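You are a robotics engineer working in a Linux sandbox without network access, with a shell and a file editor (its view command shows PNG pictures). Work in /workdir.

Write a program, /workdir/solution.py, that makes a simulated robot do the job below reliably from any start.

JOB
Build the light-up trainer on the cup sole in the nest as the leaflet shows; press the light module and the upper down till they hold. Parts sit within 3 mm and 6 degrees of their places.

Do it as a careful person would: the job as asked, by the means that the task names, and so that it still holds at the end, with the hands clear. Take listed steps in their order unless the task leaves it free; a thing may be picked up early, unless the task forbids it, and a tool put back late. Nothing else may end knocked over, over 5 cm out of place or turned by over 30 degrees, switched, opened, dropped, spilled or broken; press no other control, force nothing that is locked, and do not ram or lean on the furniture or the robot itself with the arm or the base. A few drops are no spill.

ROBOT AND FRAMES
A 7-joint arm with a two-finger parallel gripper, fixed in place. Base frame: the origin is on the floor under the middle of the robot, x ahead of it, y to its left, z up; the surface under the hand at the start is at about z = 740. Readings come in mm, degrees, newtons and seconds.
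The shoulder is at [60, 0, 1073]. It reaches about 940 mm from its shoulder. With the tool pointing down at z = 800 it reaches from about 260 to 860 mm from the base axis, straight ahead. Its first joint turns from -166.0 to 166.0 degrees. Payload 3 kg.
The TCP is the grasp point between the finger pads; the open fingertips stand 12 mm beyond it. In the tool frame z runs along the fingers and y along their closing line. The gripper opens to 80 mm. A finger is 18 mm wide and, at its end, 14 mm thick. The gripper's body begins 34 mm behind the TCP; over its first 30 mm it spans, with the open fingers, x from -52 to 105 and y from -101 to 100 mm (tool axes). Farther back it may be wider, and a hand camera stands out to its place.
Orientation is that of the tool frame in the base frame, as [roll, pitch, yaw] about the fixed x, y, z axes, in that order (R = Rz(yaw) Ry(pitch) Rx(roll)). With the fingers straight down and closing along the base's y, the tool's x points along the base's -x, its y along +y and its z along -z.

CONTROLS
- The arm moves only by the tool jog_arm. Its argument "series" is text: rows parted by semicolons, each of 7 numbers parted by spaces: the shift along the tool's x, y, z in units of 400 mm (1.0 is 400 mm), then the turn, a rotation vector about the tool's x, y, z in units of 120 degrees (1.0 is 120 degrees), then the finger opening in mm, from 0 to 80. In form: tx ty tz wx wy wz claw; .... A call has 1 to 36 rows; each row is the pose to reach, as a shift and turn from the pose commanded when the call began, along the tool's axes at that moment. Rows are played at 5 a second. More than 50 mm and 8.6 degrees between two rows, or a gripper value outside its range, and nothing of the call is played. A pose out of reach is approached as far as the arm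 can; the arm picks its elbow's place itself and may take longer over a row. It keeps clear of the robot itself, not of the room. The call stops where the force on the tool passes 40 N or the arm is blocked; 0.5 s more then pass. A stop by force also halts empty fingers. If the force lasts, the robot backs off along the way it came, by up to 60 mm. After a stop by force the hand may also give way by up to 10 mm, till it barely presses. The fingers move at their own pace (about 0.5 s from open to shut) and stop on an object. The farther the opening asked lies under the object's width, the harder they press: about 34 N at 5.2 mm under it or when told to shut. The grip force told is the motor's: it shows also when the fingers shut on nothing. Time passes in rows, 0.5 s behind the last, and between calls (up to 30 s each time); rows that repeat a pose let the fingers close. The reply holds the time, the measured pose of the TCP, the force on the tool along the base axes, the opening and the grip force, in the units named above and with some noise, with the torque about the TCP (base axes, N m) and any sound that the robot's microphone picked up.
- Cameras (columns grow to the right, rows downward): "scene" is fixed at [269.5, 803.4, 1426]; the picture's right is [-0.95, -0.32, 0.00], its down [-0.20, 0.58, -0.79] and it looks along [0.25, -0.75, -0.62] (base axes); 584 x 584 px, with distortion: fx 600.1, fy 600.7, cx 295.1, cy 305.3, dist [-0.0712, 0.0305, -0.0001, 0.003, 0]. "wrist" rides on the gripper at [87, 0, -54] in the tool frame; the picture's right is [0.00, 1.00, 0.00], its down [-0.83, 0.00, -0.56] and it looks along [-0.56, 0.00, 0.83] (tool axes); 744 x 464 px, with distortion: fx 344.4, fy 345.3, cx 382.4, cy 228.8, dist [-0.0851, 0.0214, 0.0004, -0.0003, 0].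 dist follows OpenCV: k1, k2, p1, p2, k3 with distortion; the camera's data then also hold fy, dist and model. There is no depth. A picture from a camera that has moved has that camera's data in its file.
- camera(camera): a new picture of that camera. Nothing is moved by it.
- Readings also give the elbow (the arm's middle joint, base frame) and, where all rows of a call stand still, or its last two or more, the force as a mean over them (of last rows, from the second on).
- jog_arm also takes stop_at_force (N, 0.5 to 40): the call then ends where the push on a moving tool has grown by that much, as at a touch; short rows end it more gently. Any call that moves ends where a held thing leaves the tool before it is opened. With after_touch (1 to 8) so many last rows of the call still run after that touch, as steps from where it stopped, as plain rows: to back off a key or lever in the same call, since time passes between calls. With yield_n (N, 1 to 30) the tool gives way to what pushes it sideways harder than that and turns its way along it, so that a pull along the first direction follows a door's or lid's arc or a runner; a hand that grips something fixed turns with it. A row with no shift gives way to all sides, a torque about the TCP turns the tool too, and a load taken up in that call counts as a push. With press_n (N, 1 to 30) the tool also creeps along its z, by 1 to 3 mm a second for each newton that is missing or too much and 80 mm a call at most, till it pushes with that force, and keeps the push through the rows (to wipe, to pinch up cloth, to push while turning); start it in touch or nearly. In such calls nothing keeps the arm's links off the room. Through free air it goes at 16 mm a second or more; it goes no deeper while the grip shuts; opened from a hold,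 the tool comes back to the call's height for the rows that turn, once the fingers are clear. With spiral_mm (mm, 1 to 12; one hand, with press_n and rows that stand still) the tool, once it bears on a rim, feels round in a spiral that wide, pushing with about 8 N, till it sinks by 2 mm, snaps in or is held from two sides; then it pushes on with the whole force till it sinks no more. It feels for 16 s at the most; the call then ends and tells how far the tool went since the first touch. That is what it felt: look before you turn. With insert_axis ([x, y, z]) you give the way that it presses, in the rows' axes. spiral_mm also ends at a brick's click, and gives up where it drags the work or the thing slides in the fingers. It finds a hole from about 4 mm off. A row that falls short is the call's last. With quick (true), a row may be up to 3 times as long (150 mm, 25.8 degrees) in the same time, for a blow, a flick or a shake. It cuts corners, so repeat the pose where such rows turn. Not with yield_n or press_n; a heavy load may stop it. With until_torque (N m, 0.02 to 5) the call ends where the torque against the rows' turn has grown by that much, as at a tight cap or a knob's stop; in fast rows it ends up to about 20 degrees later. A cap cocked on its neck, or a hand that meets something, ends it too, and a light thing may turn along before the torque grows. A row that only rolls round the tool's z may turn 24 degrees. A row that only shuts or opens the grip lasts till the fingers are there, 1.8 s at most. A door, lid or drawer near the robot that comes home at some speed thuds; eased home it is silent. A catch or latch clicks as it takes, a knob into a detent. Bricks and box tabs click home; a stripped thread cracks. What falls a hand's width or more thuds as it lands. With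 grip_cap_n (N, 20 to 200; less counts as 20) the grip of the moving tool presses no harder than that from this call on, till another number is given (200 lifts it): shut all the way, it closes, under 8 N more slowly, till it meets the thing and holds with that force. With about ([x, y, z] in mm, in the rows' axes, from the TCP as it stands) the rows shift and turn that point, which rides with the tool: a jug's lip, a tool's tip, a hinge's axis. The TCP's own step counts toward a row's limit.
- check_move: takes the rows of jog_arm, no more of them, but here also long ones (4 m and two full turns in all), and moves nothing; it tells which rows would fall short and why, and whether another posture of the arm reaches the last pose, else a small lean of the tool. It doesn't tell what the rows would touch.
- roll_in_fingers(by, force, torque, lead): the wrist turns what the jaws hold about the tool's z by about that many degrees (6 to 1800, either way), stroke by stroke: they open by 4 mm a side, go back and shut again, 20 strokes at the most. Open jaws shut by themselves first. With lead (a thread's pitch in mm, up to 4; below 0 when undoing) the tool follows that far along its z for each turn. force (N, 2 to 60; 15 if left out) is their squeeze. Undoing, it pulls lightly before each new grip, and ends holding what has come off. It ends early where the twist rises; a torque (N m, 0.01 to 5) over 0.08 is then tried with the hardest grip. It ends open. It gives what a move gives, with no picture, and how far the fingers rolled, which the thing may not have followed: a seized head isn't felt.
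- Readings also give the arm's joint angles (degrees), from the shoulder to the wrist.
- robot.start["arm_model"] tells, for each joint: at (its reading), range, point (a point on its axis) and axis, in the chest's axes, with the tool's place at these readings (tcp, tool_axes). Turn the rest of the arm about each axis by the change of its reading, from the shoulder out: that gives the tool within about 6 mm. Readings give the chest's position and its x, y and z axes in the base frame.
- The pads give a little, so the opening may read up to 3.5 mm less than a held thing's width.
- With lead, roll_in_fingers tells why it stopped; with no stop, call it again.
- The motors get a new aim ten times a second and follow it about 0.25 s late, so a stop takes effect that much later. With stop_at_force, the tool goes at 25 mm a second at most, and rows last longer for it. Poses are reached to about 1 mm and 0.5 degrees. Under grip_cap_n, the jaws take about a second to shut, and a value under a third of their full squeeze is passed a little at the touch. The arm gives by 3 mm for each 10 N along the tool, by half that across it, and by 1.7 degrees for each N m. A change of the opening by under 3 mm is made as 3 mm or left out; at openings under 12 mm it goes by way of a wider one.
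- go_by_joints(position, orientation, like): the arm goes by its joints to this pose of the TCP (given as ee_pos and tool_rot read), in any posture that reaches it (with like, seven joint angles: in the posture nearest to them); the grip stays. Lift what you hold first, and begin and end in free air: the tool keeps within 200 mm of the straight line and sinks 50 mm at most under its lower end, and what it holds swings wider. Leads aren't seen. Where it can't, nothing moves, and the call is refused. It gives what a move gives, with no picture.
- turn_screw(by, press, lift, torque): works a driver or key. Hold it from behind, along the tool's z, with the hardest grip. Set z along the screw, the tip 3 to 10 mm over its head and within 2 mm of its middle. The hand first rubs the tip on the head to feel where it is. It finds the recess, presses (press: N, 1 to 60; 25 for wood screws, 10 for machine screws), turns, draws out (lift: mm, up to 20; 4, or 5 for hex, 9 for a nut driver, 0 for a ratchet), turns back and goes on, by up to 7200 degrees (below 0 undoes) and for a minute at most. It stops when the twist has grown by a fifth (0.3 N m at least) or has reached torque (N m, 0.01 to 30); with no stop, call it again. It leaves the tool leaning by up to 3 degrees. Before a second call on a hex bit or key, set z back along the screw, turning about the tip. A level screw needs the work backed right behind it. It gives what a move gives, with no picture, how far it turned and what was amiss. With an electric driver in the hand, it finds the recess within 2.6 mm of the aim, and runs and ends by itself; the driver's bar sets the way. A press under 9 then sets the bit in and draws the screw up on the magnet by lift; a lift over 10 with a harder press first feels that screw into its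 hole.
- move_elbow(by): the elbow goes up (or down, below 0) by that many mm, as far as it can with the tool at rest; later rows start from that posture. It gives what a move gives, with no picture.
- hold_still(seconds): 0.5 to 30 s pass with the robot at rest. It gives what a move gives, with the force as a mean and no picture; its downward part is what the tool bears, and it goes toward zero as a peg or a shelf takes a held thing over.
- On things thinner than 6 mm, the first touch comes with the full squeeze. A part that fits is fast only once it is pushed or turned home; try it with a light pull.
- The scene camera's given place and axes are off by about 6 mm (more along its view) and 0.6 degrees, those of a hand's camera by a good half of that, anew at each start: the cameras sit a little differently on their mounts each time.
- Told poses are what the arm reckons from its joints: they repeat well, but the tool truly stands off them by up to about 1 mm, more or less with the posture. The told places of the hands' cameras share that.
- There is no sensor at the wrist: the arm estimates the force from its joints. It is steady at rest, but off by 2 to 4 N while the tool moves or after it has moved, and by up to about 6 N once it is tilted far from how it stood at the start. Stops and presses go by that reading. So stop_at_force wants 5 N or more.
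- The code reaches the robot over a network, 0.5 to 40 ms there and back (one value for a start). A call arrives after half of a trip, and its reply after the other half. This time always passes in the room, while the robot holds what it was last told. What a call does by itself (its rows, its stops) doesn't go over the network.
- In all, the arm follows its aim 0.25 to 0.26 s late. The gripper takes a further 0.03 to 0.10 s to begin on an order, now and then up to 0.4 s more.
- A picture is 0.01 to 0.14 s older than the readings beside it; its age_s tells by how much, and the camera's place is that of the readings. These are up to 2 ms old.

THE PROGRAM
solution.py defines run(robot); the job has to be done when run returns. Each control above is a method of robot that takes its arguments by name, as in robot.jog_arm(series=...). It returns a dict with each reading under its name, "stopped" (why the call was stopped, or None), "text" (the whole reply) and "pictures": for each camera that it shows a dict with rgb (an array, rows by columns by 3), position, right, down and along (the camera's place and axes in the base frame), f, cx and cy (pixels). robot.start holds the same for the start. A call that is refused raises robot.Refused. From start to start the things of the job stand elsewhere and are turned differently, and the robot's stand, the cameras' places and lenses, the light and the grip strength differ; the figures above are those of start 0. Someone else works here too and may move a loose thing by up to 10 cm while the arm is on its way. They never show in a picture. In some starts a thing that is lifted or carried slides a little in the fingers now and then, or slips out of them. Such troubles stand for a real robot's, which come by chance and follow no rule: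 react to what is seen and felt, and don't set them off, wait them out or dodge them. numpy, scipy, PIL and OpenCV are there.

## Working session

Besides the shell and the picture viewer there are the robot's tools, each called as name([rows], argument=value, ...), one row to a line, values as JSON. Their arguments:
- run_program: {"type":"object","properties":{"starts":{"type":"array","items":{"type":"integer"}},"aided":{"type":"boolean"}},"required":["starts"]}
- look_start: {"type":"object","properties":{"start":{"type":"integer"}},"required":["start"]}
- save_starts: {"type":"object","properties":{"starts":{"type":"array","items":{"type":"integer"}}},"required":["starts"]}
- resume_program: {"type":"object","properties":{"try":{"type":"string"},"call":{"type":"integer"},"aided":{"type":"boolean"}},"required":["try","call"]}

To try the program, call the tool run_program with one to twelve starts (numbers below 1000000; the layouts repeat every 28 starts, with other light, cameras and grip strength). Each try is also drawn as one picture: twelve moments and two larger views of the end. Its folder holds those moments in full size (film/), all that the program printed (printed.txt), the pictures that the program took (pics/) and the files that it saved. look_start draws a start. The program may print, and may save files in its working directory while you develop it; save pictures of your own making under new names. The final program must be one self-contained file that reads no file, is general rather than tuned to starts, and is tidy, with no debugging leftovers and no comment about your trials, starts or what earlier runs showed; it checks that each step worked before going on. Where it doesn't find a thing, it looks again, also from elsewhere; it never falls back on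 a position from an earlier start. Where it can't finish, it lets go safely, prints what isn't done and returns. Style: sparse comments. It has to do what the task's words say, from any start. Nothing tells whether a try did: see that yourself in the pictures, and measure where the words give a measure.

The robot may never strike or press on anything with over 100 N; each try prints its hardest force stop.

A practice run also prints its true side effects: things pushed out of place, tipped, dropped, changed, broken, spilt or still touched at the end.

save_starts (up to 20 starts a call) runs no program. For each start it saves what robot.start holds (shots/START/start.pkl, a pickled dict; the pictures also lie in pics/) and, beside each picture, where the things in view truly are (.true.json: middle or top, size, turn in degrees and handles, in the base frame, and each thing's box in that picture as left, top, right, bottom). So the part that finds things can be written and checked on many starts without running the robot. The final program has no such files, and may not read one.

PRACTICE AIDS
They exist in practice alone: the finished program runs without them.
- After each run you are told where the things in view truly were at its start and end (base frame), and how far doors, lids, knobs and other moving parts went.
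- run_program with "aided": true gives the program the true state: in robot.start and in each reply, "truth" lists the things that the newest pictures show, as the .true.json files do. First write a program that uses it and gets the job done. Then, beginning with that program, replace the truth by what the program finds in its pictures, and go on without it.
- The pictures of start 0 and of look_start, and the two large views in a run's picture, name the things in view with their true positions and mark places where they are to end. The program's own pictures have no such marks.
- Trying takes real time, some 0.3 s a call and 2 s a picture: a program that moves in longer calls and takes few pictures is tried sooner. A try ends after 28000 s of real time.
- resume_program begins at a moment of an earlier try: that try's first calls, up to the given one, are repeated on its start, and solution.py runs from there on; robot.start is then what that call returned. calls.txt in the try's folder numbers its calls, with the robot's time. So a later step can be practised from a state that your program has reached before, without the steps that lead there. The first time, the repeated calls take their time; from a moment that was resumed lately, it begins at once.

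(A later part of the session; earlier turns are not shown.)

```bash
cd /workdir/dev; cat src/20_vision.py
```

```text
# ---------------------------------------------------------------- pictures

def fill(canvas, uv, value=1):
    cv2.fillPoly(canvas, [np.int32(np.clip(uv, -3e4, 3e4) * 16)], value, shift=4)


def hull(uv):
    return cv2.convexHull(np.float32(uv), returnPoints=False)[:, 0]


def dilate(mask, r):
    return cv2.dilate(np.uint8(mask), cv2.getStructuringElement(cv2.MORPH_ELLIPSE, (2 * r + 1,) * 2)) > 0


def inside(outline, points):
    """Signed distance of each point to an outline, positive inside."""
    o = np.float32(outline)
    return np.array([cv2.pointPolygonTest(o, (float(x), float(y)), True) for x, y in np.atleast_2d(points)[:, :2]])


class View:
    """One picture, white-balanced so that the bench top is 1."""

    def __init__(self, reply, camera='wrist', mount=Pose()):
        self.pic = pic = reply['pictures'][camera]
        axes = Rotation.from_matrix(vec(pic['right'], pic['down'], pic['along']).T).as_matrix()
        self.told = Pose(pic['position'], axes)
        self.eye = self.told @ mount
        self.tool = self.told @ CAMERA.inv
        self.focal = vec(pic['f'], pic.get('fy', pic['f']))
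        self.centre = vec(pic['cx'], pic['cy'])
        self.dist = vec(*pic.get('dist', [0] * 5))
        rgb = np.float32(pic['rgb'])
        self.shape = rgb.shape[:2]
        some = rgb[::4, ::4].reshape(-1, 3)
        level = some.mean(1)
        pale = (np.ptp(some, axis=1) < 0.22 * level) & (level >= np.percentile(level, 40))
        white = np.median(some[pale] if pale.sum() > 200 else some, 0)
        self.rgb = cv2.GaussianBlur(rgb / np.float32(white), (0, 0), 0.7)
        self.grey = self.rgb.mean(2)
        self.hue, self.sat, _ = cv2.split(cv2.cvtColor(self.rgb, cv2.COLOR_RGB2HSV))
        self.coloured, self.likeness = cache(self.coloured), cache(self.likeness)
        self.hidden = np.zeros(self.shape, bool)
        if camera == 'wrist':
            self.hidden = dilate(self.cover([self.tool(h) for h in finger_hulls(reply['width'])]),
                                 3 if mount.p.any() else 14)

    def project(self, points, eye=None):
        eye = eye or self.eye
        c = (np.atleast_2d(points) - eye.p) @ eye.R
        depth = np.maximum(c[:, 2], np.hypot(c[:, 0], c[:, 1]) / 2.2 + 1e-6)
        x, y = c[:, 0] / depth, c[:, 1] / depth
        k1, k2, p1, p2, k3 = self.dist
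        r = x * x + y * y
        return np.c_[x * k + 2 * p1 * x * y + p2 * (r + 2 * x * x),
                     y * k + p1 * (r + 2 * y * y) + 2 * p2 * x * y] * self.focal + self.centre

    def rays(self, uv):
        n = (np.atleast_2d(uv) - self.centre) / self.focal
        n = cv2.undistortPoints(n.reshape(-1, 1, 2), np.eye(3), self.dist).reshape(-1, 2)
        return lift(n, 1.0) @ self.eye.R.T

    def on_level(self, uv, z):
        d = self.rays(uv)
        return self.eye.p + d * ((z - self.eye.p[2]) / np.minimum(d[:, 2], -1e-3))[:, None]

    def sees(self, uv, margin=2):
        ok = np.all((uv >= margin) & (uv < vec(*self.shape[::-1]) - 1 - margin), 1)
        k = np.int32(np.round(uv[ok]))
        ok[ok] = ~self.hidden[k[:, 1], k[:, 0]]
        return ok

    def cover(self, solids):
        """The pixels that these convex solids take up."""
        canvas = np.zeros(self.shape, np.uint8)
        for points in solids:
            uv = self.project(points)
            fill(canvas, uv[hull(uv)])
        return canvas > 0

    def without(self, solids, margin=3):
        """This view with what the solids take up left out."""
        view = copy(self)
        view.hidden = self.hidden | dilate(self.cover(solids), margin)
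        return view

    def from_above(self, image, frame, half, mm):
        """The image laid onto the xy plane of a frame; NaN where it isn't seen."""
        x, y = np.meshgrid(*[np.arange(-round(h / mm), round(h / mm) + 1) * mm for h in half])
        uv = np.float32(self.project(frame(lift(np.c_[x.ravel(), y.ravel()], 0.0)))).reshape(*x.shape, 2)
        image = np.where(self.hidden, np.float32(np.nan), np.float32(image))
        return cv2.remap(image, uv, None, cv2.INTER_LINEAR, borderValue=np.nan)

    def coloured(self, colour):
        if colour == DARK:
            return (self.grey < 0.42) & (self.sat < 0.4)
        if colour == PALE:
            return (self.grey > 0.42) & (self.sat < 0.3)
        low, high, least = colour
        return ((self.hue - low) % 360 < high - low) & (self.sat > least) & (self.grey > 0.1)

    def likeness(self, colour):
        """An image that falls off at the outline of a thing of this colour."""
        if colour in (DARK, PALE):
            return np.minimum(self.grey, 0.9) * (1 if colour == PALE else -1)
        middle, half = (colour[0] + colour[1]) / 2, (colour[1] - colour[0]) / 2
        return self.sat * np.clip(1.6 - abs(wrap(self.hue - middle)) / (half + 22), 0, 1)

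    def edges(self, image, uv, normal, reach, least):
        """The steepest fall of the image along each normal."""
        t = np.arange(-reach - 1, reach + 1.01, 0.25)
        at = uv[:, None] + normal[:, None] * t[:, None]
        profile = map_coordinates(image, [at[..., 1], at[..., 0]], order=1, mode='nearest')
        fall, t = profile[:, :-8] - profile[:, 8:], t[4:-4]
        k, top = fall.argmax(1), fall.max(1)
        weight = np.maximum(fall - 0.6 * top[:, None], 0) * (abs(t - t[k, None]) < 2)
        found = uv + normal * ((weight * t).sum(1) / (weight.sum(1) + 1e-9))[:, None]
        return found, (k > 0) & (k < len(t) - 1) & (top > least) & self.sees(found) & self.sees(uv)


def solve(misfit, x, scale, spread, rounds=4):
    """Robust Gauss-Newton. Residuals are weighed against `scale`, and x is drawn to 0 against `spread`."""
    x = np.array(x, float)
    stiff = np.ones(len(x)) / np.square(spread)
    for _ in range(rounds):
        r = misfit(x)
        J = np.array([(misfit(x + step) - r) / 0.01 for step in 0.01 * np.eye(len(x))])
        Jw = J / (scale ** 2 + r * r / 2)
        x -= np.linalg.solve(Jw @ J.T + np.diag(stiff), Jw @ r + stiff * x)
    return x


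# ---------------------------------------------------------------- the nest and its pockets

def nest_candidates(view):
    """Rough poses of dark frames with a pale inside and a pale surround, best first."""
    mm, half = 5.0, 1100
    grey = view.from_above(view.grey, flat(0, 0, TABLE + FLOOR, 0), (half, half), mm)
    seen = np.isfinite(grey)
    dark = np.where(seen, np.clip((0.66 - np.nan_to_num(grey)) / 0.16, 0, 1), 0.4).astype(np.float32)
    best, turned = np.full(dark.shape, -9.0), np.zeros(dark.shape)
    for yaw in range(0, 180, 6):
        kernel = np.zeros((81, 81), np.float32)
        for outline, zone in ((rounded(350, 200, 40), 1), (rounded(310, 160, 20), 0), (rounded(264, 128, 6), 2),
                              (rounded(232, 92, 40), 0), (rounded(190, 60, 28), 3)):
            fill(kernel, outline @ rz(yaw)[:2, :2].T / mm + 40, zone)
        kernel = sum(w * (kernel == zone) / np.sum(kernel == zone) for zone, w in ((1, -0.8), (2, 1), (3, -0.6)))
        score = cv2.filter2D(dark, -1, np.float32(kernel))
        turned[score > best] = yaw
        best = np.maximum(best, score)
    found = []
    while len(found) < 3 and best.max() > 0.12:
        row, col = np.unravel_index(best.argmax(), best.shape)
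        found.append((best.max(), flat(col * mm - half, row * mm - half, TABLE + FLOOR, turned[row, col])))
        cv2.circle(best, (int(col), int(row)), 24, -9, -1)
    return found


def match_pockets(view, rough):
    """The pose near a rough one, either way round, at which the pattern of pockets fits best."""
    pattern = np.ones((61, 201), np.float32)
    for pocket in POCKETS:
        fill(pattern, pocket.outline + (100, 30), 0)
    pattern = cv2.GaussianBlur(pattern, (0, 0), 0.8)
    best = (-1, rough)
    for yaw in np.r_[-14:15:2, 166:195:2]:
        frame = rough @ flat(0, 0, 0, yaw)
        grey = np.nan_to_num(view.from_above(view.grey, frame, (145, 75), 1.0), nan=0.6)
        score = cv2.matchTemplate(grey, pattern, cv2.TM_CCOEFF_NORMED)
        row, col = np.unravel_index(score.argmax(), score.shape)
        if score.max() > best[0]:
            best = (score.max(), frame @ flat(col - 45, row - 45, 0, 0))
    return best


def pocket_edges(view, eye, sole, pockets, reach):
    """Model points on the rims of empty pockets, where they show in the picture, and the normals there."""
    points, side = map(np.vstack, zip(*[along(p.outline, 2.5) for p in pockets]))
    points = lift(points, 0.0)
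    uv = view.project(sole(points), eye)
    tangent = unit(view.project(sole(points + lift(side, 0.0)), eye) - uv)
    normal = np.c_[-tangent[:, 1], tangent[:, 0]]
    found, ok = view.edges(-view.grey, uv, normal, reach, 0.045)
    sight = sole.inv(eye.p) - points
    clear = inside(WALL, points + sight * (RIM + 1) / sight[:, 2:]) > 0
    ok &= clear
    return points[ok], found[ok], normal[ok]


def calibrate(views, sole):
    """The hand camera's offset on its mount and the sole's pose, from views all round."""
    def unpack(x):
        return Pose(x[:3], turn(x[3:6])), sole.moved(np.r_[x[6:9], 0, 0, x[9]])

    def misfit(x):
        mount, pose = unpack(x)
        return np.concatenate([np.sum((v.project(pose(P), v.told @ mount) - uv) * n, 1)
                               for v, (P, uv, n) in zip(views, seen)])

    x = np.zeros(10)
    rough = [match_pockets(v, sole)[1] for v in views]
    seen = [pocket_edges(v, v.eye, pose, POCKETS, 5) for v, pose in zip(views, rough)]
    for reach, scale in ((4, 3.0), (2.5, 0.8), (2, 0.4), (2, 0.4)):
        x = solve(misfit, x, scale, (1, 1, 1, 0.15, 0.15, 0.15, 20, 20, 0.2, 5), 6)
        error = np.median(abs(misfit(x)))
        mount, pose = unpack(x)
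        seen = [pocket_edges(v, v.told @ mount, pose, POCKETS, reach) for v in views]
    return mount, pose, error


def sole_shift(view, sole, pockets):
    """How far the empty pockets stand off their expected places in this picture, or None."""
    def misfit(x):
        return np.sum((view.project(sole(P) + np.r_[x, 0]) - uv) * n, 1)

    x = np.zeros(2)
    for reach in (6, 3, 2):
        P, uv, n = pocket_edges(view, view.eye, sole + np.r_[x, 0], pockets, reach)
        if len(P) < 12:
            return None
        x = solve(misfit, x, reach / 5, 0.7)
    return np.r_[x, 0] if np.median(abs(misfit(x))) < 0.5 else None


# ---------------------------------------------------------------- parts

ON_LEVEL = np.eye(6)[[0, 1, 5]]


class Part:
    def __init__(self, kind, pose, score=1.0):
        self.kind, self.pose, self.score = kind, pose, score
        self.solid, self.middle = kind.solid.at(pose), pose(kind.middle)
        self.upright = pose.tilt < 8


def outline_edges(view, patch, pose, reach):
    """Points on a patch's outline, the edges found near them, the normals there, and how many were in sight."""
    uv = view.project(pose(patch.points))
    a = hull(uv)
    b = np.roll(a, -1)
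    s = np.r_[0, np.cumsum(np.linalg.norm(uv[b] - uv[a], axis=1))]
    at = (np.linspace(0, 1, int(np.clip(s[-1] / 2, 24, 160)), endpoint=False) + 0.001) * s[-1]
    k = np.searchsorted(s, at) - 1
    a, b = a[k], b[k]
    points = patch.points[a] + (patch.points[b] - patch.points[a]) * ((at - s[k]) / (s[k + 1] - s[k]))[:, None]
    tangent = unit(uv[b] - uv[a])
    normal = np.c_[tangent[:, 1], -tangent[:, 0]]
    start = view.project(pose(points))
    found, ok = view.edges(view.likeness(patch.colour), start, normal, reach, 0.1)
    return points[ok], found[ok], normal[ok], max(view.sees(start).sum(), 0.4 * len(ok))


def fit(views, kind, pose, free, reaches, spread=30.0):
    """Moves a pose along the free directions till the part's outlines lie on edges; also gives the share that do."""
    def misfit(x):
        moved = pose.moved(x @ free)
        return np.concatenate([np.sum((v.project(moved(P)) - uv) * n, 1) for v, P, uv, n, _ in seen])

    x, share = np.zeros(len(free)), 0.0
    for reach in reaches:
        now = pose.moved(x @ free)
        seen = [(v, *outline_edges(v, patch, now, reach))
                for v in views for patch in kind.patches if patch.shows(now, v.eye)]
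        if sum(len(s[1]) for s in seen) < 10:
            return pose, 0.0
        x = solve(misfit, x, max(0.4, reach / 4), spread, 3)
        share = np.sum(abs(misfit(x)) < (0.8 if kind.small else 2)) / sum(s[-1] for s in seen)
    return pose.moved(x @ free), share


def filled(view, kind, pose):
    """How much of a part's patches has the right colour at this pose, and how much of them is in sight."""
    right, shown = [], []
    for patch in kind.patches:
        if patch.shows(pose, view.eye):
            uv = view.project(pose(patch.samples))
            seen = view.sees(uv)
            col, row = np.int32(np.round(uv[seen])).T
            right.append(view.coloured(patch.colour)[row, col].sum() / len(uv))
            shown.append(seen.mean())
    return sum(right) / max(sum(shown), 1e-9), np.mean(shown)


def overlap(view, blob, points):
    """Intersection over union of a convex solid's outline with a blob of pixels."""
    uv = view.project(points)
    low = np.int32(np.floor(uv.min(0))) - 1
    size = np.int32(np.ceil(uv.max(0))) + 2 - low
    canvas = np.zeros(size[::-1], np.uint8)
    fill(canvas, (uv[hull(uv)] - uv.mean(0)) * (1 - 1.0 / size.mean()) + uv.mean(0) - low)
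    shown = view.sees(np.argwhere(canvas)[:, ::-1] + low, 0).sum()
    k = blob - low
    k = k[np.all((k >= 0) & (k < size), 1)]
    both = canvas[k[:, 1], k[:, 0]].sum()
    return both / (shown + len(blob) - both + 1e-9)


def resting(kind, rest, yaw, point, place):
    """The pose of a part that rests on the bench with one of its points over a place."""
    pose = flat(0, 0, TABLE, yaw) @ rest
    return pose + (place - pose(point)) * (1, 1, 0)


def disc_side(view, pose):
    """A pose of the light module, turned over if its pale disc shows that to be needed."""
    over = pose @ Pose(HEIGHT * UP, rx(180))
    facing, away = (pose, over) if pose.inv(view.eye.p)[2] > HEIGHT / 2 else (over, pose)
    col, row = view.project(facing(lift(disc(4, 8), HEIGHT))).T
    return facing if np.mean(map_coordinates(view.grey, [row, col], order=1, mode='nearest')) > 0.42 else away


def fit_small(view, kind, blob):
    """The resting pose of a small part that best explains a blob of pixels."""
    tries = []
    for n, rest in enumerate(kind.rests):
        place = view.on_level(blob.mean(0), TABLE + rest(kind.middle)[2])[0]
        span = kind.period or (180 if n else 1)
        poses = [resting(kind, rest, yaw, kind.middle, place) for yaw in range(0, span, 10)]
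        fits = np.array([overlap(view, blob, p(kind.points)) for p in poses])
        peaks = [k for k in np.argsort(-fits) if fits[k] >= max(fits[k - 1], fits[(k + 1) % len(fits)])]
        tries += [(fits[k], poses[k]) for k in peaks[:2]]
    parts = []
    for first, pose in tries:
        if first >= max(0.4, max(t[0] for t in tries) - 0.15):
            pose, share = fit([view], kind, disc_side(view, pose) if kind is MODULE else pose, ON_LEVEL, (5, 3, 2))
            score = (overlap(view, blob, pose(kind.points)) + share) / 2
            parts.append(Part(kind, pose, score - (0.06 if pose.tilt > 8 else 0)))
    return max(parts, key=lambda p: p.score, default=None)


def fit_large(view, kind, contour):
    """The resting pose of the midsole or the upper whose first patch best explains a contour."""
    anchor = kind.patches[0].middle if kind is UPPER else kind.middle
    tries = []
    for rest in kind.rests:
        ring = view.on_level(contour, TABLE + rest(anchor)[2])
        place = vec(*cv2.minAreaRect(np.float32(ring[:, :2]))[0], 0)
        tries += [resting(kind, rest, yaw, anchor, place) for yaw in range(0, 360, 8)]
    parts = []
    for pose in sorted(tries, key=lambda p: -np.prod(np.power(filled(view, kind, p), (1, 0.3))))[:4]:
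        pose, share = fit([view], kind, pose, ON_LEVEL, (14, 8, 5, 3))
        right, shown = filled(view, kind, pose)
        parts.append(Part(kind, pose, (right + min(1, share / 0.7)) / 2 * shown ** 0.3))
    return max(parts, key=lambda p: p.score)


def find_parts(view, kind, allowed):
    """All parts of a kind that rest on the bench, at places that allowed(point) accepts."""
    patch = kind.patches[0]
    mask = cv2.morphologyEx(np.uint8(view.coloured(patch.colour) & ~view.hidden), cv2.MORPH_CLOSE, np.ones((3, 3)))
    parts = []
    for contour in cv2.findContours(mask, cv2.RETR_EXTERNAL, cv2.CHAIN_APPROX_SIMPLE)[0]:
        at = view.on_level(contour[:, 0].mean(0), TABLE + 8)[0]
        if cv2.contourArea(contour) < 25 or not allowed(at):
            continue
        canvas = np.zeros(view.shape, np.uint8)
        cv2.drawContours(canvas, [cv2.convexHull(contour) if kind is MODULE else contour], 0, 1, -1)
        blob = np.argwhere(canvas & ~view.hidden)[:, ::-1]
        uv = view.project(patch.points - patch.middle + at)
        size = len(blob) / cv2.contourArea(np.float32(uv[hull(uv)]))
        if not kind.small:
            parts += [fit_large(view, kind, contour[:, 0])] if size > (2 if kind is MIDSOLE else 0.1) else []
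        elif 0.25 < size < 3.5:
            found = [fit_small(view, kind, blob)]
            if size > 1.2 and (not found[0] or found[0].score < 0.6):
                spread = blob - blob.mean(0)
                side = spread @ np.linalg.eigh(spread.T @ spread)[1][:, 1] > 0
                found = [fit_small(view, kind, blob[half]) for half in (side, ~side)]
            parts += found
    return [p for p in parts if p and p.score > (0.5 if kind.small else 0.6)]
```

```bash
cd /workdir/dev; cat src/30_arm.py src/40_bench.py src/50_grips.py exp/dbg.py load.py v.py
```

```text
# ---------------------------------------------------------------- the arm

TIP = vec(0, 0, 12)
HAND = [Solid(p) for p in (np.vstack([box(-22, 22, -101, 101, -34, -34), box(-32, 32, -103, 103, -105, -65)]),
                           box(-53, -25, -18, 18, -80, -37),
                           np.vstack([box(97, 97, -16, 16, -43, -43), box(76, 110, -16, 16, -80, -58)]),
                           box(-42, 42, -92, 104, -145, -100),
                           slab(disc(52, 8), -265, -100))]
FINGER = [Solid(box(-9, 9, 0, 14, -6, 12)),
          Solid(np.vstack([box(-9, 9, 9, 14, -1, -1), box(-10.5, 10.5, 12, 26, -34, -19)]))]
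BALL = Solid(66 * np.vstack([lift(disc(0.72, 6), -0.75), lift(disc(1.08, 8), 0.0), lift(disc(0.72, 6), 0.75), UP, -UP]))


class Mishap(Exception):
    """A step went wrong and may be tried again."""


def fingers(pose, width):
    return [piece.at(pose @ flat(0, 0, 0, side) @ Pose((0, width / 2, 0))) for side in (0, 180) for piece in FINGER]


def pointing(at, yaw, lean=0.0):
    """A tool pose with the fingers down, or leaning about their closing line; the camera is on the -x side."""
    return Pose(at, rz(yaw) @ DOWN @ ry(lean))


def back(pose, by):
    return pose @ Pose((0, 0, -by))


def line(a, b, step=40.0, swing=8.0):
    """Poses from a, exclusive, to b."""
    d, w = b.p - a.p, rotvec(b.R @ a.R.T)
    n = int(np.ceil(max(np.linalg.norm(d) / step, np.linalg.norm(w) / swing, 1e-6)))
    return [a.moved(np.r_[d, w] * k / n) for k in range(1, n + 1)]


class Arm:
    def __init__(self, robot):
        self.robot, self.mount, self.bias = robot, Pose(), np.zeros(3)
        model = robot.start['arm_model']
        chest = vec(*robot.start['chest position'])
        self.zero, self.limits = vec(*model['at']), vec(*model['range'])
        self.pivots, self.axes = vec(*model['point']) + chest, unit(vec(*model['axis']))
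        self.tcp = Pose(chest + model['tcp'], Rotation.from_matrix(vec(*model['tool_axes']).T).as_matrix())
        self.shoulder = self.pivots[0]
        self.snaps, self.holding = 0, False
        self.read(robot.start)
        self.aim, self.claw = self.pose, self.width

    def read(self, reply):
        self.last = reply
        self.pose = Pose(self.bias + reply['ee_pos'], Rotation.from_euler('xyz', reply['tool_rot'], True).as_matrix())
        self.width = reply['width']
        self.snaps += any('heard' in row and 'snap' in row for row in reply['text'].splitlines())

    def look(self):
        view = View({**self.last, **self.robot.camera(camera='wrist')}, 'wrist', self.mount)
        drift = 0.4 * (view.tool.p - self.pose.p)
        self.bias, self.pose, self.aim = self.bias + drift, self.pose + drift, self.aim + drift
        return view

    # Kinematics

    def polar(self, pose):
        """Bearing, radius and height about the shoulder, then the tool's yaw and lean relative to the bearing."""
        d = pose.p - self.shoulder
        R = rz(-heading(d)) @ pose.R @ DOWN
        axis = np.cross(UP, R[:, 2])
        lean = axis * np.degrees(np.arccos(np.clip(R[2, 2], -1, 1))) / (np.linalg.norm(axis) + 1e-12)
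        yaw = wrap(heading((turn(-lean) @ R)[:, 0]) - 45) + 45
        return vec(heading(d), np.hypot(d[0], d[1]), pose.p[2], yaw, lean[0], lean[1])

    def unpolar(self, c):
        return flat(*self.shoulder[:2], 0, c[0]) @ Pose((c[1], 0, c[2]), turn([c[4], c[5], 0]) @ rz(c[3]) @ DOWN)

    def effort(self, a, b):
        """Degrees that the wrist has to turn between two poses."""
        return np.linalg.norm((self.polar(a) - self.polar(b))[3:])

    def posture(self, pose, spare=7.0):
        """The places of the joints with the elbow up, or None where the pose is out of reach."""
        c = self.polar(pose)
        q = vec(c[0], 0.14 * (c[1] - 330), 0, 150 - 0.13 * (c[1] - 200), 0, 50, -c[3])
        free = [0, 1, 3, 4, 5, 6]
        for _ in range(14):
            T, places, axes = Pose(), [], []
            for pivot, axis, R in zip(self.pivots, self.axes, turn(self.axes * (q - self.zero)[:, None])):
                places.append(T(pivot))
                axes.append(T.R @ axis)
                T = T @ Pose(pivot - R @ pivot, R)
            T = T @ self.tcp
            error = np.r_[pose.p - T.p, 4 * rotvec(pose.R @ T.R.T)]
            if np.linalg.norm(error) < 1:
                inner = np.all((q > self.limits[:, 0] + spare) & (q < self.limits[:, 1] - spare))
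                return places if inner and q[3] > 25 + spare else None
            J = np.c_[np.radians(np.cross(axes, T.p - vec(*places))), 4 * vec(*axes)][free]
            step = np.linalg.solve(J @ J.T + 0.01 * np.eye(6), J @ error)
            q[free] += step * min(1, 30 / abs(step).max())
        return None

    def room(self, pose, width, obstacles, enough, least=0.0, spare=7.0):
        """The clearance of fingers, hand and forearm at a pose, up to `enough`; negative where it is under `least`."""
        room = min(clearance(fingers(pose, width), obstacles, enough),
                   clearance([piece.at(pose) for piece in HAND], obstacles, enough + 4) - 4)
        joints = self.posture(pose, spare) if room >= least else None
        if joints:
            forearm = [BALL.at(Pose(p)) for p in np.linspace(joints[3], joints[4], 6)]
            room = min(room, clearance(forearm, obstacles, enough))
        return room if joints and room >= least else -1.0

    def arc(self, a, b, step):
        """Poses from a, exclusive, to b, swinging about the shoulder and inside the last joint's range."""
        a, d = self.polar(a), self.polar(b) - self.polar(a)
        way = np.linalg.norm([np.radians(d[0]) * (a[1] + max(d[1], 0)), d[1], d[2]])
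        swing = np.hypot(d[0] + d[3], np.hypot(d[4], d[5])) + 0.5 * min(abs(d[0]), np.hypot(d[4], d[5]))
        n = int(np.ceil(max(way / step, swing / (step / 5.5), 1e-6)))
        return [self.unpolar(a + d * k / n) for k in range(1, n + 1)]

    # Motion

    def play(self, poses, **options):
        """Runs through the poses; true where it was stopped on the way."""
        for k in range(0, len(poses), 36):
            steps = [self.aim.inv @ pose for pose in poses[k:k + 36]]
            series = '; '.join('%.6f %.6f %.6f %.6f %.6f %.6f %.2f' % (*s.p / 400, *rotvec(s.R) / 120, self.claw)
                               for s in steps)
            self.read(self.robot.jog_arm(series=series, **options))
            self.aim = poses[k:k + 36][-1]
            off, askew = self.aim.gap(self.pose)
            if self.last['stopped'] or off > 2.5 or askew > 1.2 or 'press_n' in options:
                self.aim = self.pose
            if self.holding and self.width < self.claw + 2:
                self.holding = False
                raise Mishap('the part left the fingers')
            if self.last['stopped']:
                return True
            if 'out of reach' in self.last['text'] and (off > 4 or askew > 2):
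                raise Mishap('a pose was out of reach')
        return False

    def go(self, poses):
        if self.play(poses + poses[-1:]):
            raise Mishap('the arm was stopped: ' + self.last['stopped'])

    def move(self, pose, step=25.0):
        self.go(line(self.aim, pose, step, step / 5))

    def settle(self, pose, within=0.35):
        """Goes to a pose nearby, aiming off by what the readings show to be left."""
        self.move(pose, 10)
        for _ in range(5):
            error = np.r_[self.pose.p - pose.p, rotvec(self.pose.R @ pose.R.T)]
            if np.linalg.norm(error[:3]) < within and abs(error[5]) < within:
                break
            aim = self.aim.moved(-0.6 * error)
            self.go([aim + 2.5 * UP, aim])

    def touch(self, pose, force=6.0, step=1.5):
        """Goes slowly toward a pose; true if it is stopped twice at one place on the way."""
        for _ in range(5):
            before = self.pose
            if not self.play(line(self.aim, pose, step, 2) + [pose], stop_at_force=force):
                return False
            if self.pose.gap(before)[0] < 0.7:
                break
        return True

    def press(self, force):
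        self.play([self.aim] * 6, press_n=force)

    def open(self, width):
        self.holding, self.claw = False, float(np.clip(width, 0, 80))
        self.play([self.aim] * 2)

    def grip(self, width):
        """Shuts the fingers on something of this width; true if that is what they find."""
        self.open(width - 9)
        self.play([self.aim] * 2)
        self.holding = self.claw + 2 < self.width < width + 1.5 and self.last['gripper_force'] > 10
        return self.holding

    def raise_elbow(self):
        if abs(self.last['joint angles'][2]) > 15:
            self.read(self.robot.move_elbow(by=300))
            self.aim = self.pose


# ---------------------------------------------------------------- the bench
# Its frame: origin on the top under the sole, x along the bench, y away from the robot.

WORK_AREA = rounded(1200, 720, 10) + (-10, -20)
LEAFLET = Solid(np.vstack([box(-235, 265, 200, 440, 0, 0), box(-235, 265, 330, 440, 270, 270)]))
SURROUNDINGS = [Solid(box(-1500, 1500, -1500, 1500, -200, -1.5)), Solid(box(-1500, 1500, 410, 900, 0, 1200)),
                Solid(box(580, 1500, -300, 410, 0, 50)), LEAFLET]


class Bench:
    """What is known to stand where."""

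    def __init__(self, sole, shoulder):
        self.sole, self.shoulder = sole, shoulder
        self.frame = flat(*sole.p[:2], TABLE, sole.yaw + (180 if sole.inv(shoulder)[1] > 0 else 0))
        self.nest = [solid.at(sole) for solid in (*NEST, CUP)]
        self.fixed = [solid.at(self.frame) for solid in SURROUNDINGS] + self.nest
        self.loose = []

    def obstacles(self, but=None):
        return self.fixed + [part.solid for part in self.loose if part is not but]

    def within(self, point):
        return inside(WORK_AREA, self.frame.inv(point))[0] > 0

    def unblocked(self, view, kind):
        """The view without what may hide a part of this kind or be taken for one."""
        solids = [solid.points for solid in self.nest] + [self.frame(LEAFLET.points + (0, 25, 0))]
        if kind is not UPPER:
            solids += [part.solid.points for part in self.loose if part.kind is UPPER]
        return view if kind is UPPER else view.without(solids)

    def update(self, view, kinds=KINDS, distance=480):
        """Takes in what a picture shows of the loose parts; gives the parts that it found."""
        def near(point):
            return np.linalg.norm(point - view.eye.p) < distance and self.within(point)

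        found = []
        for kind in kinds:
            clear = self.unblocked(view, kind)
            new = find_parts(clear, kind, near)
            if not kind.small:
                new = sorted(new, key=lambda part: part.score)[-1:]
            for old in [part for part in self.loose if part.kind is kind]:
                twins = [part for part in new if np.linalg.norm(part.middle - old.middle) < (14 if kind.small else 120)]
                right, shown = filled(clear, kind, old.pose)
                if twins and distance > 400 and twins[0].score < old.score and right > 0.6:
                    new.remove(twins[0])
                elif twins or (near(old.middle) and shown > 0.6 and right < 0.25):
                    self.loose.remove(old)
            self.loose += new
            found += new
        return found

    def spots(self, near, space, but=None):
        """Places of open bench in easy reach, nearest first."""
        places = self.frame(vec(*[(x, y, 0) for x in range(-460, 381, 30) for y in range(-300, 121, 30)]))
        reach = np.linalg.norm((places - self.shoulder)[:, :2], axis=1)
        edge = inside(WORK_AREA, self.frame.inv(places))
        places = places[(reach > 400) & (reach < 690) & (edge > space)]
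        zone, obstacles = Solid(slab(disc(space, 12), 2, 60)), self.obstacles(but)
        return [p for p in sorted(places, key=lambda p: np.linalg.norm(p - near))
                if clearance([zone.at(Pose(p))], obstacles, 1) > 0]


# ---------------------------------------------------------------- grips

BITE = 3.8
WAIST = vec(-3, 0.2, MIDSOLE_THICKNESS / 2)


class Grip:
    """The tool's pose in a part's frame, and the part's width between the fingers."""

    def __init__(self, pose, width):
        self.pose, self.width = pose, width


def width_across(kind, pose):
    return np.ptp(pose.inv(kind.points)[:, 1]) if kind.small else 40.6 if kind is MIDSOLE else 63.0


def both_ways(kind, pose):
    """A grip with the camera on either side."""
    return [Grip(pose @ flat(0, 0, 0, side), width_across(kind, pose)) for side in (0, 180)]


def pocket_grips(pocket):
    """Only the top edge is taken, so that the part is in its pocket before the fingertips meet its neighbours."""
    return both_ways(pocket.kind, pointing(TIP + (*pocket.off, HEIGHT - BITE), pocket.yaw))


def waist_grips():
    return both_ways(MIDSOLE, pointing(TIP + (*WAIST[:2], 1.5), 0))


def cone_grips(lean=0.0, skew=0.0):
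    """The last's cone is taken lengthwise."""
    return both_ways(UPPER, Pose((*CONE, UPPER_HEIGHT - 1), rz(skew) @ rx(-lean) @ rz(90) @ DOWN))


def upper_moves(part):
    """Grips on the upper wherever it lies, each with the attitude to set it down in and a cost."""
    side = np.sign(part.pose.R[2, 1]) if part.pose.tilt > 45 else 0
    leans = side * vec(48, 55, 65, 78, 90, 102) if side else vec(0, 20, -20, 40, -40)
    # The upper's weight turns it a little further in the fingers.
    return [(grip, rx(7 * side), abs(lean) / 3 + abs(skew))
            for lean in leans for skew in (0, 10, -10, 20, -20) for grip in cone_grips(lean, skew)]


def bench_moves(part):
    """The same for any other part. One that is tipped is turned about the closing line, far enough to fall upright."""
    kind, R = part.kind, part.pose.R
    middle = part.pose(WAIST if kind is MIDSOLE else kind.middle)
    if not kind.period and part.upright:
        yaws = np.arange(0, 180, 20)
    elif not kind.period:
        yaws = [heading(R[:, 2]), heading(R[:, 2]) + 90]
    else:
        level = R[:, np.argmin(abs(R[2]))]
        yaws = [part.pose.yaw] if kind is MIDSOLE else [heading(level), heading(level) + 90]
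    moves = []
    for yaw, side, lean, past in product(yaws, (0, 180), (0, 15, -15, 28, -28, 38, -38, 44), (3, -3)):
        tool = back(pointing(middle, yaw + side, lean), TIP[2] - past)
        tool += UP * max(0, TABLE + 1.5 - min(f.low[2] for f in fingers(tool, 0)))
        grip = Grip(part.pose.inv @ tool, width_across(kind, part.pose.inv @ tool))
        cost = abs(lean) + (20 if past < 0 else 0)
        moves.append((grip, R, cost + (0 if part.upright else 300)))
        for swing in () if part.upright else (82, -82, 72, -72, 62, -62):
            turned = turn(tool.R[:, 1] * swing) @ R
            if turned[2, 2] > R[2, 2] + 0.5:
                moves.append((grip, turned, cost + 3 * (90 - abs(swing))))
    return moves




import pickle, time as _time
np.set_printoptions(suppress=True, precision=2, linewidth=250, legacy='1.25')
_S = {'n': 0, 'arm': None, 'truth': None, 'calls': 0}
def log(*a):
    print('%5.0f p%d' % (_S['arm'].last['clock'], _S['n']), *a)
def truth(job):
    if not _S['truth'] or not job.sole: return ''
    return [(t['name'][:5], *job.sole.inv(t['centre']).round().astype(int).tolist(), int(wrap(t['yaw'] - job.sole.yaw)), t['tilt']) for t in _S['truth'] if np.linalg.norm(job.sole.inv(t['centre'])[:2] / (150, 75)) < 1 and (t['name'] == 'cup sole' or job.kind and t['name'] == job.kind.name)]
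_init = Arm.__init__
def _new_init(self, robot):
    class Spy:
        start, Refused = robot.start, robot.Refused
        def __getattr__(s, k): return getattr(robot, k)
        def camera(s, **k):
            r = robot.camera(**k); _S['n'] += 1; _S['truth'] = r.get('truth')
            pickle.dump({**self.last, **r, 'mount': (self.mount.p, self.mount.R)}, open('p%d.pkl' % _S['n'], 'wb')); return r
    _S['arm'] = self
    _init(self, Spy())
Arm.__init__ = _new_init
import glob,sys,json,pickle,time
sys.path.insert(0,'/workdir/dev')
for _f in sorted(glob.glob('/workdir/dev/src/*.py')): exec(compile(open(_f).read(),_f,'exec'))
from show import grid
np.set_printoptions(suppress=True,precision=2,linewidth=200)
def rep(run,n): return pickle.load(open(glob.glob('/workdir/runs/%03d_*/%s.pkl'%(run,n))[0],'rb'))
def shot(s): return pickle.load(open(f'/workdir/shots/{s}/start.pkl','rb'))
def truth(s):
    T={}
    for c in('scene','wrist'):
        for t in json.load(open(f'/workdir/shots/{s}/pics/000_{c}.true.json'))['things']: T[(t['name'],tuple(t['centre']))]=t
    return list(T.values())
CAM=Pose((87,0,-54),Rotation.from_matrix(vec((0,1,0),(-.8272,0,-.562),(-.562,0,.8272)).T).as_matrix())
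_rep=rep
def rep(run,n,w=80):
    r=_rep(run,n)
    if 'ee_pos' not in r:
        p=r['pictures']['wrist']; T=Pose(p['position'],Rotation.from_matrix(vec(p['right'],p['down'],p['along']).T).as_matrix())@CAM.inv
        r.update(ee_pos=T.p,tool_rot=Rotation.from_matrix(T.R).as_euler('xyz',True),width=w)
    return r
M0=Pose((1.73,1.19,1.64),turn([-0.16,0.2,-0.28]))
exec(open('/workdir/dev/load.py').read())
run=int(sys.argv[1]); names=sys.argv[2].split(','); cols=int(sys.argv[3]) if len(sys.argv)>3 else 2
crop=eval(sys.argv[4]) if len(sys.argv)>4 else (0,744,0,464); s=float(sys.argv[5]) if len(sys.argv)>5 else 1
ims=[]
for n in names:
    r=_rep(run,n); im=list(r['pictures'].values())[0]['rgb'][crop[2]:crop[3],crop[0]:crop[1]].copy()
    im=cv2.resize(im,None,fx=s,fy=s,interpolation=cv2.INTER_CUBIC if s>1 else cv2.INTER_AREA)
    cv2.putText(im,n,(4,14),0,0.5,(255,0,0)); ims.append(im)
grid(ims,cols,'dev/a.png')
```

```bash
cd /workdir/dev; cat src/60_job.py
```

```text
# ---------------------------------------------------------------- the job

LOOKOUTS = [(x, y, 0) for x in (-410, -140, 130, 390) for y in (-200, 110)]
PECKS = [np.zeros(2), *disc(1.2, 6), *disc(2.2, 6) @ rz(30)[:2, :2]]


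class Job:
    def __init__(self, robot):
        self.robot, self.arm = robot, Arm(robot)
        self.bench = self.sole = None
        self.kind = self.grip = self.held = self.held_seen = None

    # Getting about

    def travel(self, goal):
        """Goes up, across and down to a pose, as low as is clear for the arm and what it holds."""
        arm, obstacles = self.arm, self.bench.obstacles()
        step = 28.0 if arm.holding else 40.0
        load = self.kind.solid.at(self.held) if arm.holding else None
        margin = 20 if load and self.kind is UPPER else 10

        def clear(pose):
            if load and clearance([load.at(pose)], obstacles, margin) < margin:
                return False
            return arm.room(pose, max(arm.claw, arm.width), obstacles, 10, 10, 3) > 0

        def drawn_in(pose):
            c = arm.polar(pose)
            return arm.unpolar(vec(c[0], 520, c[2], np.clip(c[3], -60, 150), 0, 0))

        low = min(arm.aim.p[2], goal.p[2])
        for detour, height in product((False, True), np.arange(low, max(low + 1, 1050), 20)):
            a, b = [pose + UP * max(0, height - pose.p[2]) for pose in (arm.aim, goal)]
            stops = [a, drawn_in(a), drawn_in(b), b] if detour else [a, b]
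            across = [pose for p, q in zip(stops, stops[1:]) for pose in arm.arc(p, q, step)]
            if all(map(clear, [a, *across[::-1]])):
                arm.go(line(arm.aim, a, step) + [a] + across + [b] + line(b, goal, 25))
                return arm.raise_elbow()
        raise Mishap('no clear way was found')

    def look_at(self, target, distance, leans=(18, 0, 32), yaws=range(0, 360, 30), away_from=None):
        """A picture with the target in its middle."""
        arm, obstacles = self.arm, self.bench.obstacles()
        for further, lean in product((0, 60, 130), leans):
            eyes = [pointing((0, 0, 0), yaw, lean) for yaw in yaws]
            poses = [e + (target - (e @ CAMERA)((0, 0, distance + further))) for e in eyes]
            for pose in sorted(poses, key=lambda p: arm.effort(p, arm.aim)):
                if away_from and pose.R[:, 0] @ away_from.R[:, 0] > 0.5:
                    continue
                if arm.room(pose, arm.claw, obstacles, 16, 16) > 0:
                    self.travel(pose)
                    return arm.look()
        raise Mishap('no place to look from')

    # Finding things

    def find_nest(self):
        """Follows up likely places in the first pictures, then in pictures all round, from high above the bench."""
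        arm = self.arm

        def look_out(bearing, radius):
            arm.go(arm.arc(arm.aim, arm.unpolar(vec(bearing, np.clip(radius, 330, 560), 1050, 0, 0, 0)), 40))
            return arm.look()

        def leads(views):
            found = [match_pockets(view, rough) for view in views for _, rough in nest_candidates(view)]
            return sorted([f for f in found if arm.polar(f[1])[1] < 850], key=lambda f: -f[0])

        first = [View(self.robot.start, camera) for camera in ('scene', 'wrist')]
        for bearing in (None, 0, 50, 100, -50, -100):
            for _, rough in leads(first if bearing is None else [look_out(bearing, 450)])[:2]:
                c = arm.polar(rough)
                view = look_out(c[0], c[1] - 120)
                score, sole = max([match_pockets(view, rough)] + leads([view]), key=lambda f: f[0])
                log('nest', score, sole)  #D
                if score > 0.45:
                    self.sole, self.bench = sole, Bench(sole, arm.shoulder)
                    return
        raise Mishap('the nest was not found')

    def measure_nest(self):
        """Finds the sole's exact pose and the hand camera's offset."""
        arm, bearing = self.arm, self.arm.polar(self.sole)[0]
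        views = [self.look_at(self.sole.p, distance, (lean, 12), bearing + yaw + vec(0, 20, -20))
                 for yaw, lean, distance in ((-90, 0, 220), (0, 0, 240), (45, 25, 250), (90, 0, 220), (180, 0, 220))]
        mount, sole, error = calibrate(views, self.sole)
        log('calibrated', mount, sole, error)  #D
        if error > 0.5:
            self.find_nest()
            raise Mishap('the pictures of the sole do not agree')
        arm.mount, self.sole, self.bench = mount, sole, Bench(sole, arm.shoulder)

    def survey(self, kind=None, near=None, shift=0):
        """Looks over the bench, all of it or till a part of this kind shows clearly."""
        places = [self.bench.frame(p) + shift * vec(1, 0.6, 0) for p in LOOKOUTS]
        while places:
            near = self.arm.aim.p if near is None or kind is None else near
            places.sort(key=lambda p: -np.linalg.norm(p - near))
            try:
                view = self.look_at(places.pop(), 340, (12, 0, 28), away_from=self.arm.aim if shift else None)
            except Mishap:
                continue
            if any(part.kind is kind and part.score > 0.7 for part in self.bench.update(view)):
                break
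        log('survey', [(p.kind.name, p.middle.round().tolist(), round(p.pose.tilt), round(p.score, 2)) for p in self.bench.loose])  #D

    def examine(self, part):
        """The part as a close look shows it, or None where it isn't there."""
        kind, views = part.kind, []
        for leans in ((20, 32, 0), (32, 20, 0)):
            view = self.look_at(part.middle, 190 if kind.small else 270, leans,
                                away_from=views[0].tool if views else None)
            views.append(view)
            found = self.bench.update(view, KINDS if kind.small else [kind], 400)
            found = [p for p in found if p.kind is kind and p.score > 0.68]
            found.sort(key=lambda p: np.linalg.norm(p.middle - part.middle))
            log('examine', kind.name, [(p.pose, round(p.score, 2)) for p in found])  #D
            if found and np.linalg.norm(found[0].middle - part.middle) < 40:
                if kind is UPPER and not found[0].upright:
                    views.append(self.look_at(part.middle, 270, (5, 20, 32), away_from=view.tool))
                    self.bench.loose.remove(found[0])
                    found[0] = Part(kind, fit(views[-2:], kind, found[0].pose, np.eye(6), (12, 8, 5, 3, 3), 5)[0])
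                    self.bench.loose.append(found[0])
                    log('  refined', found[0].pose)  #D
                return found[0]
            if part not in self.bench.loose and not any(p.kind is kind for p in self.bench.loose):
                break
        self.bench.loose = [p for p in self.bench.loose
                            if p.kind is not kind or np.linalg.norm(p.middle - part.middle) > 20]
        return None

    def locate(self, kind):
        near, shifts = self.arm.aim.p, [0, 70, -70]
        for _ in range(12):
            known = [part for part in self.bench.loose if part.kind is kind]
            if known:
                near = max(known, key=lambda p: min(p.score, 0.8) - np.linalg.norm(p.middle - self.arm.aim.p) / 3000)
                part, near = self.examine(near), near.middle
                if part:
                    return part
            elif shifts:
                self.survey(kind, near, shifts.pop(0))
        raise Mishap('no %s was found' % kind.name)

    # Handling

    def opening(self, part, tool, grip):
        """The finger opening with which this pose can be reached round a part, and the room that it leaves."""
        obstacles = self.bench.obstacles(part)
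        for extra in (16, 11, 6) if part.kind.small else (16, 11):
            room = self.arm.room(tool, grip.width + extra, obstacles, 6, 2 if extra < 16 else 2.9)
            if room > 0 and self.arm.room(back(tool, 45), grip.width + extra, obstacles, 2, 2) > 0:
                return grip.width + extra, room + extra / 4
        return 0, 0

    def grasp(self, part, pose, grip, opening):
        """Takes a part, which stands at this pose, after a last look at it."""
        arm, kind = self.arm, part.kind
        arm.claw = opening
        self.travel(back(pose @ grip.pose, 45))
        view = self.bench.unblocked(arm.look(), kind)
        right, shown = filled(view, kind, pose)
        seen, share = fit([view], kind, pose, ON_LEVEL[:3 if kind.period or not part.upright else 2], (6, 3, 2))
        log('last look', kind.name, pose.inv @ seen, np.round([right, shown, share], 2), 'opening', opening)  #D
        if shown > 0.3 and right < (0.7 if kind.small else 0.5):
            raise Mishap('the %s has been moved' % kind.name)
        if shown > 0.6 and share > 0.6 and kind.small:
            pose = seen
        tool = pose @ grip.pose
        arm.move(back(tool, 20))
        if arm.touch(back(tool, 1), 8, 3):
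            arm.move(back(tool, 45))
            raise Mishap('the fingers met something beside the %s' % kind.name)
        arm.settle(tool, 0.4 if kind.small else 0.8)
        self.kind, self.grip, self.held = kind, grip, arm.pose.inv @ pose
        self.held -= vec(0, self.held(grip.pose.p)[1] + grip.pose.inv(grip.pose.p)[1], 0)
        if not arm.grip(grip.width):
            log('missed', arm.width, grip.width)  #D
            arm.open(opening)
            arm.move(back(tool, 45))
            raise Mishap('the fingers missed the %s' % kind.name)
        self.bench.loose.remove(part)
        self.held_seen = self.in_hand(arm.look())[0]
        log('gripped', arm.width, 'held', self.held @ grip.pose, 'seen', self.held_seen @ grip.pose)  #D
        arm.move(arm.aim + 25 * UP, 8)

    def in_hand(self, view):
        """The held part's pose in the tool's frame as the picture shows it, and how well that fits."""
        axes = np.kron(np.eye(2), view.tool.R.T)
        pose, share = fit([view], self.kind, view.tool @ self.held, axes[[0, 1, 2, 4]], (12, 7, 4, 2, 2), 3)
        return view.tool.inv @ pose, share

    def landing(self, grip, kind, attitude, spots):
        """The tool pose at which a part in this attitude can be set down on open bench, or None."""
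        arm, obstacles = self.arm, self.bench.obstacles()
        tool = Pose(R=attitude) @ grip.pose
        low = min((kind.points @ attitude.T)[:, 2].min(), min(f.low[2] for f in fingers(tool, 0)) - 1.5)
        if min(piece.at(tool).low[2] for piece in HAND) - low < 5:
            return None
        rest = Pose(-low * UP, attitude)
        for spot in spots[:40:3]:
            poses = [resting(kind, rest, yaw, kind.middle, spot) @ grip.pose for yaw in range(0, 360, 30)]
            for pose in sorted(poses, key=lambda p: arm.effort(p, arm.aim)):
                if all(arm.room(p, grip.width + 16, obstacles, 2, 2, 12) > 0 for p in (pose, back(pose, 50))):
                    return pose
        return None

    def set_down(self, landing):
        arm, kind = self.arm, self.kind
        self.travel(landing + 30 * UP)
        arm.move(landing + (3 if kind.small else 12) * UP, 10)
        arm.touch(landing - (0.5 if kind is not UPPER else 8) * UP, 6, 2)
        pose = arm.pose @ self.held
        arm.open(self.grip.width + 8)
        arm.open(self.grip.width + 16)
        arm.move(back(arm.aim, 50), 12)
        rest = max(kind.rests, key=lambda r: r.R[2] @ pose.R[2])
        self.bench.loose.append(Part(kind, resting(kind, rest, pose.yaw, kind.middle, pose(kind.middle))))

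    def open_spots(self, kind, near, but=None):
        return self.bench.spots(near, 75 if kind.small else 135, but) or self.bench.spots(near, 45, but)

    def shift(self, part):
        """Stands a part upright on open bench."""
        spots = self.open_spots(part.kind, part.middle, part)
        for grip, attitude, _ in sorted((upper_moves if part.kind is UPPER else bench_moves)(part), key=lambda m: m[2]):
            opening = self.opening(part, part.pose @ grip.pose, grip)[0]
            self.bench.loose.remove(part)
            landing = opening and self.landing(grip, part.kind, attitude, spots)
            self.bench.loose.append(part)
            if landing:
                log('shift', part.kind.name, self.arm.polar(part.pose @ grip.pose).round(), self.arm.polar(landing).round())  #D
                self.grasp(part, part.pose, grip, opening)
                return self.set_down(landing)
        raise Mishap('the %s cannot be taken where it lies' % part.kind.name)

    def take(self, kind, grips, seat):
        """Picks up a part by one of the grips that suit its seat, moving it first where none of them can be had."""
        arm = self.arm
        grips = [grip for grip in grips if arm.posture(seat @ grip.pose, 12)] or grips
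        for _ in range(4):
            part, options = self.locate(kind), []
            for grip, spin in product(grips, range(0, 360, kind.period or 15)) if part.upright else ():
                pose = part.pose @ flat(0, 0, 0, spin)
                opening, room = self.opening(part, pose @ grip.pose, grip)
                if opening:
                    turning = arm.effort(pose @ grip.pose, arm.aim) + arm.effort(pose @ grip.pose, seat @ grip.pose)
                    options.append((room - turning / 200, pose, grip, opening))
            if options:
                return self.grasp(part, *max(options, key=lambda o: o[0])[1:])
            self.shift(part)
        raise Mishap('the %s cannot be brought into a good place' % kind.name)

    def bring(self, seat, above):
        """Carries the held part over its seat; gives the tool pose at which it is seated."""
        def goal():
            return Pose((seat @ self.held.inv).p, (seat @ self.grip.pose).R)

        self.travel(goal() + above * UP)
        view = self.arm.look()
        seen, share = self.in_hand(view)
        slide = self.grip.pose.inv @ self.held_seen.inv @ seen @ self.grip.pose
        log('hover', self.kind.name, 'slide', slide, round(share, 2), 'sole', sole_shift(view, self.sole, POCKETS))  #D
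        return goal()

    def lower(self, goal, start, deep_enough):
        """Lowers the held part from `start` over its seat, feeling round while it stands on an edge."""
        arm = self.arm
        for peck in PECKS:
            shift = self.sole.R @ np.r_[peck, 0]
            arm.settle(goal + shift + start * UP)
            arm.touch(arm.aim - (start + 2) * UP)
            height = arm.pose.p[2] - goal.p[2]
            log('lower', peck.round(1), self.sole.R.T @ (arm.pose.p - goal.p), 'tip', self.sole.inv(arm.pose(TIP))[2].round(2))  #D
            if height < deep_enough:
                return
            arm.move(arm.aim + max(start - height, 1) * UP, 3)
        arm.move(goal + 45 * UP, 8)
        raise Mishap('the %s does not go in' % self.kind.name)

    def feel(self, tool):
        """Touches down with shut fingers; gives how far the tool stays above this pose."""
        arm = self.arm
        arm.open(0)
        arm.move(tool + 12 * UP, 8)
        arm.touch(tool - 3 * UP, 7, 2)
        return arm.pose.p[2] - tool.p[2]

    def press_home(self, snaps):
        """Pushes on, harder and harder, till the catch is heard."""
        for force in (12, 22, 30, 30):
            self.arm.press(force)
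            log('press', force, self.sole.inv(self.arm.pose(TIP)), self.arm.snaps)  #D
            if self.arm.snaps > snaps and force > 12:
                return True
        return False

    # The leaflet's steps

    def over_sole(self, distance=185):
        return self.look_at(self.sole((0, 0, 8)), distance, (26, 34, 18), self.sole.yaw + vec(90, -90))

    def sits(self, view, kind, seat):
        """Whether the picture shows a part in its seat."""
        seat = self.sole @ seat
        pose, share = fit([view], kind, seat, ON_LEVEL[:3 if kind.period else 2], (6, 4, 2))
        off, askew = pose.gap(seat)
        right = filled(view, kind, pose)[0]
        log('sits', kind.name, seat.inv @ pose, round(share, 2), round(right, 2))  #D
        return off < 2.3 and askew < 4.5 and share > 0.5 and right > 0.75

    def fit_part(self, pocket):
        arm, kind, snaps = self.arm, pocket.kind, self.arm.snaps
        self.take(kind, pocket_grips(pocket), self.sole @ pocket.seat)
        # At the heel the fingers only fit between the walls when they come from the toe's side.
        aside = self.sole.R[:, 0] * (10 if pocket.off[0] else 0)
        goal = self.bring(self.sole @ pocket.seat + aside, 42) - aside
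        arm.move(goal + aside + 12 * UP, 10)
        self.lower(goal, POCKET_DEPTH + 1.5, POCKET_DEPTH - 1.4)
        arm.open(self.grip.width + (-0.3 if pocket.off[0] else 2))
        if pocket.off[0]:
            arm.move(arm.aim + 1.4 * aside, 4)
        arm.move(arm.aim + 18 * UP, 5)
        top = self.sole @ pocket.seat @ Pose(TIP + (*np.clip(pocket.off, -3, 3), HEIGHT), self.grip.pose.R)
        height = self.feel(top)
        log('felt', height)  #D
        pressed = kind is not MODULE or (height < 3.5 and self.press_home(snaps))
        arm.move(top + 40 * UP, 10)
        view = self.over_sole()
        log('sole', sole_shift(view, self.sole, POCKETS[POCKETS.index(pocket) + 1:] or POCKETS), truth(self))  #D
        if not (pressed and self.sits(view, kind, pocket.seat) and height < (3.5 if kind is MODULE else 1.6)):
            raise Mishap('the %s does not sit in its pocket' % kind.name)

    def fit_midsole(self):
        arm = self.arm
        self.take(MIDSOLE, waist_grips(), self.sole @ MIDSOLE_SEAT)
        goal = self.bring(self.sole @ MIDSOLE_SEAT, 36)
        self.lower(goal, 16, 3)
        arm.open(self.grip.width + 2.5)
        arm.move(arm.aim + 25 * UP, 5)
        heights = []
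        for x in (65, -75):
            top = self.sole @ UPPER_SEAT @ Pose(TIP + (x, 0, 0), self.grip.pose.R)
            arm.move(top + 20 * UP)
            heights.append(self.feel(top))
            arm.move(top + 20 * UP)
        log('felt', heights)  #D
        if not (self.sits(self.over_sole(220), MIDSOLE, MIDSOLE_SEAT) and max(heights) < 2):
            raise Mishap('the midsole does not lie flat in the cup')

    def fit_upper(self):
        arm, snaps = self.arm, self.arm.snaps
        self.take(UPPER, cone_grips(), self.sole @ UPPER_SEAT)
        goal = self.bring(self.sole @ UPPER_SEAT, 32)
        self.lower(goal, 9, 3.5)
        arm.open(78)
        arm.move(arm.aim + 35 * UP, 8)
        top = self.sole @ UPPER_SEAT @ Pose(TIP + (-50, 0, UPPER_HEIGHT), self.grip.pose.R)
        height = self.feel(top)
        log('felt', height)  #D
        pressed = height < 4.5 and self.press_home(snaps)
        arm.move(top + 45 * UP, 10)
        self.bench.fixed.append(UPPER.solid.at(self.sole @ UPPER_SEAT))
        if not (pressed and self.sits(self.over_sole(320), UPPER, UPPER_SEAT)):
            raise Mishap('the upper is not pressed home')

    def recover(self):
        """Brings the hand clear, and what it still holds back onto the bench."""
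        arm = self.arm
        arm.move(arm.aim + UP * np.clip(840 - arm.aim.p[2], 0, 50), 8)
        if arm.holding:
            spots = self.open_spots(self.kind, arm.aim.p)
            landing = self.landing(self.grip, self.kind, (arm.aim @ self.held).R, spots)
            if landing:
                self.set_down(landing)

    def steps(self):
        yield 'finding the nest', self.find_nest
        yield 'measuring the sole', self.measure_nest
        yield 'looking over the bench', self.survey
        for pocket in POCKETS:
            yield 'fitting a ' + pocket.kind.name, partial(self.fit_part, pocket)
        yield 'fitting the midsole', self.fit_midsole
        yield 'fitting the upper', self.fit_upper

    def attempt(self, step, tries=4):
        for _ in range(tries):
            try:
                step()
                return True
            except (Mishap, self.robot.Refused) as trouble:
                print('Trouble:', trouble)
                log('  at', self.arm.pose, self.arm.width, self.arm.last['text'][-150:].replace('\n', '|'), truth(self))  #D
                if 'sit' in str(trouble) or 'flat' in str(trouble) or 'pressed' in str(trouble): return False  #D
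                with suppress(Mishap, self.robot.Refused):
                    self.recover()
        return False


def run(robot):
    job = Job(robot)
    steps = list(job.steps())
    while steps and job.attempt(steps[0][1]):
        steps.pop(0)
    print('Not done: ' + ', '.join(name for name, _ in steps) if steps else 'The trainer is built.')
```

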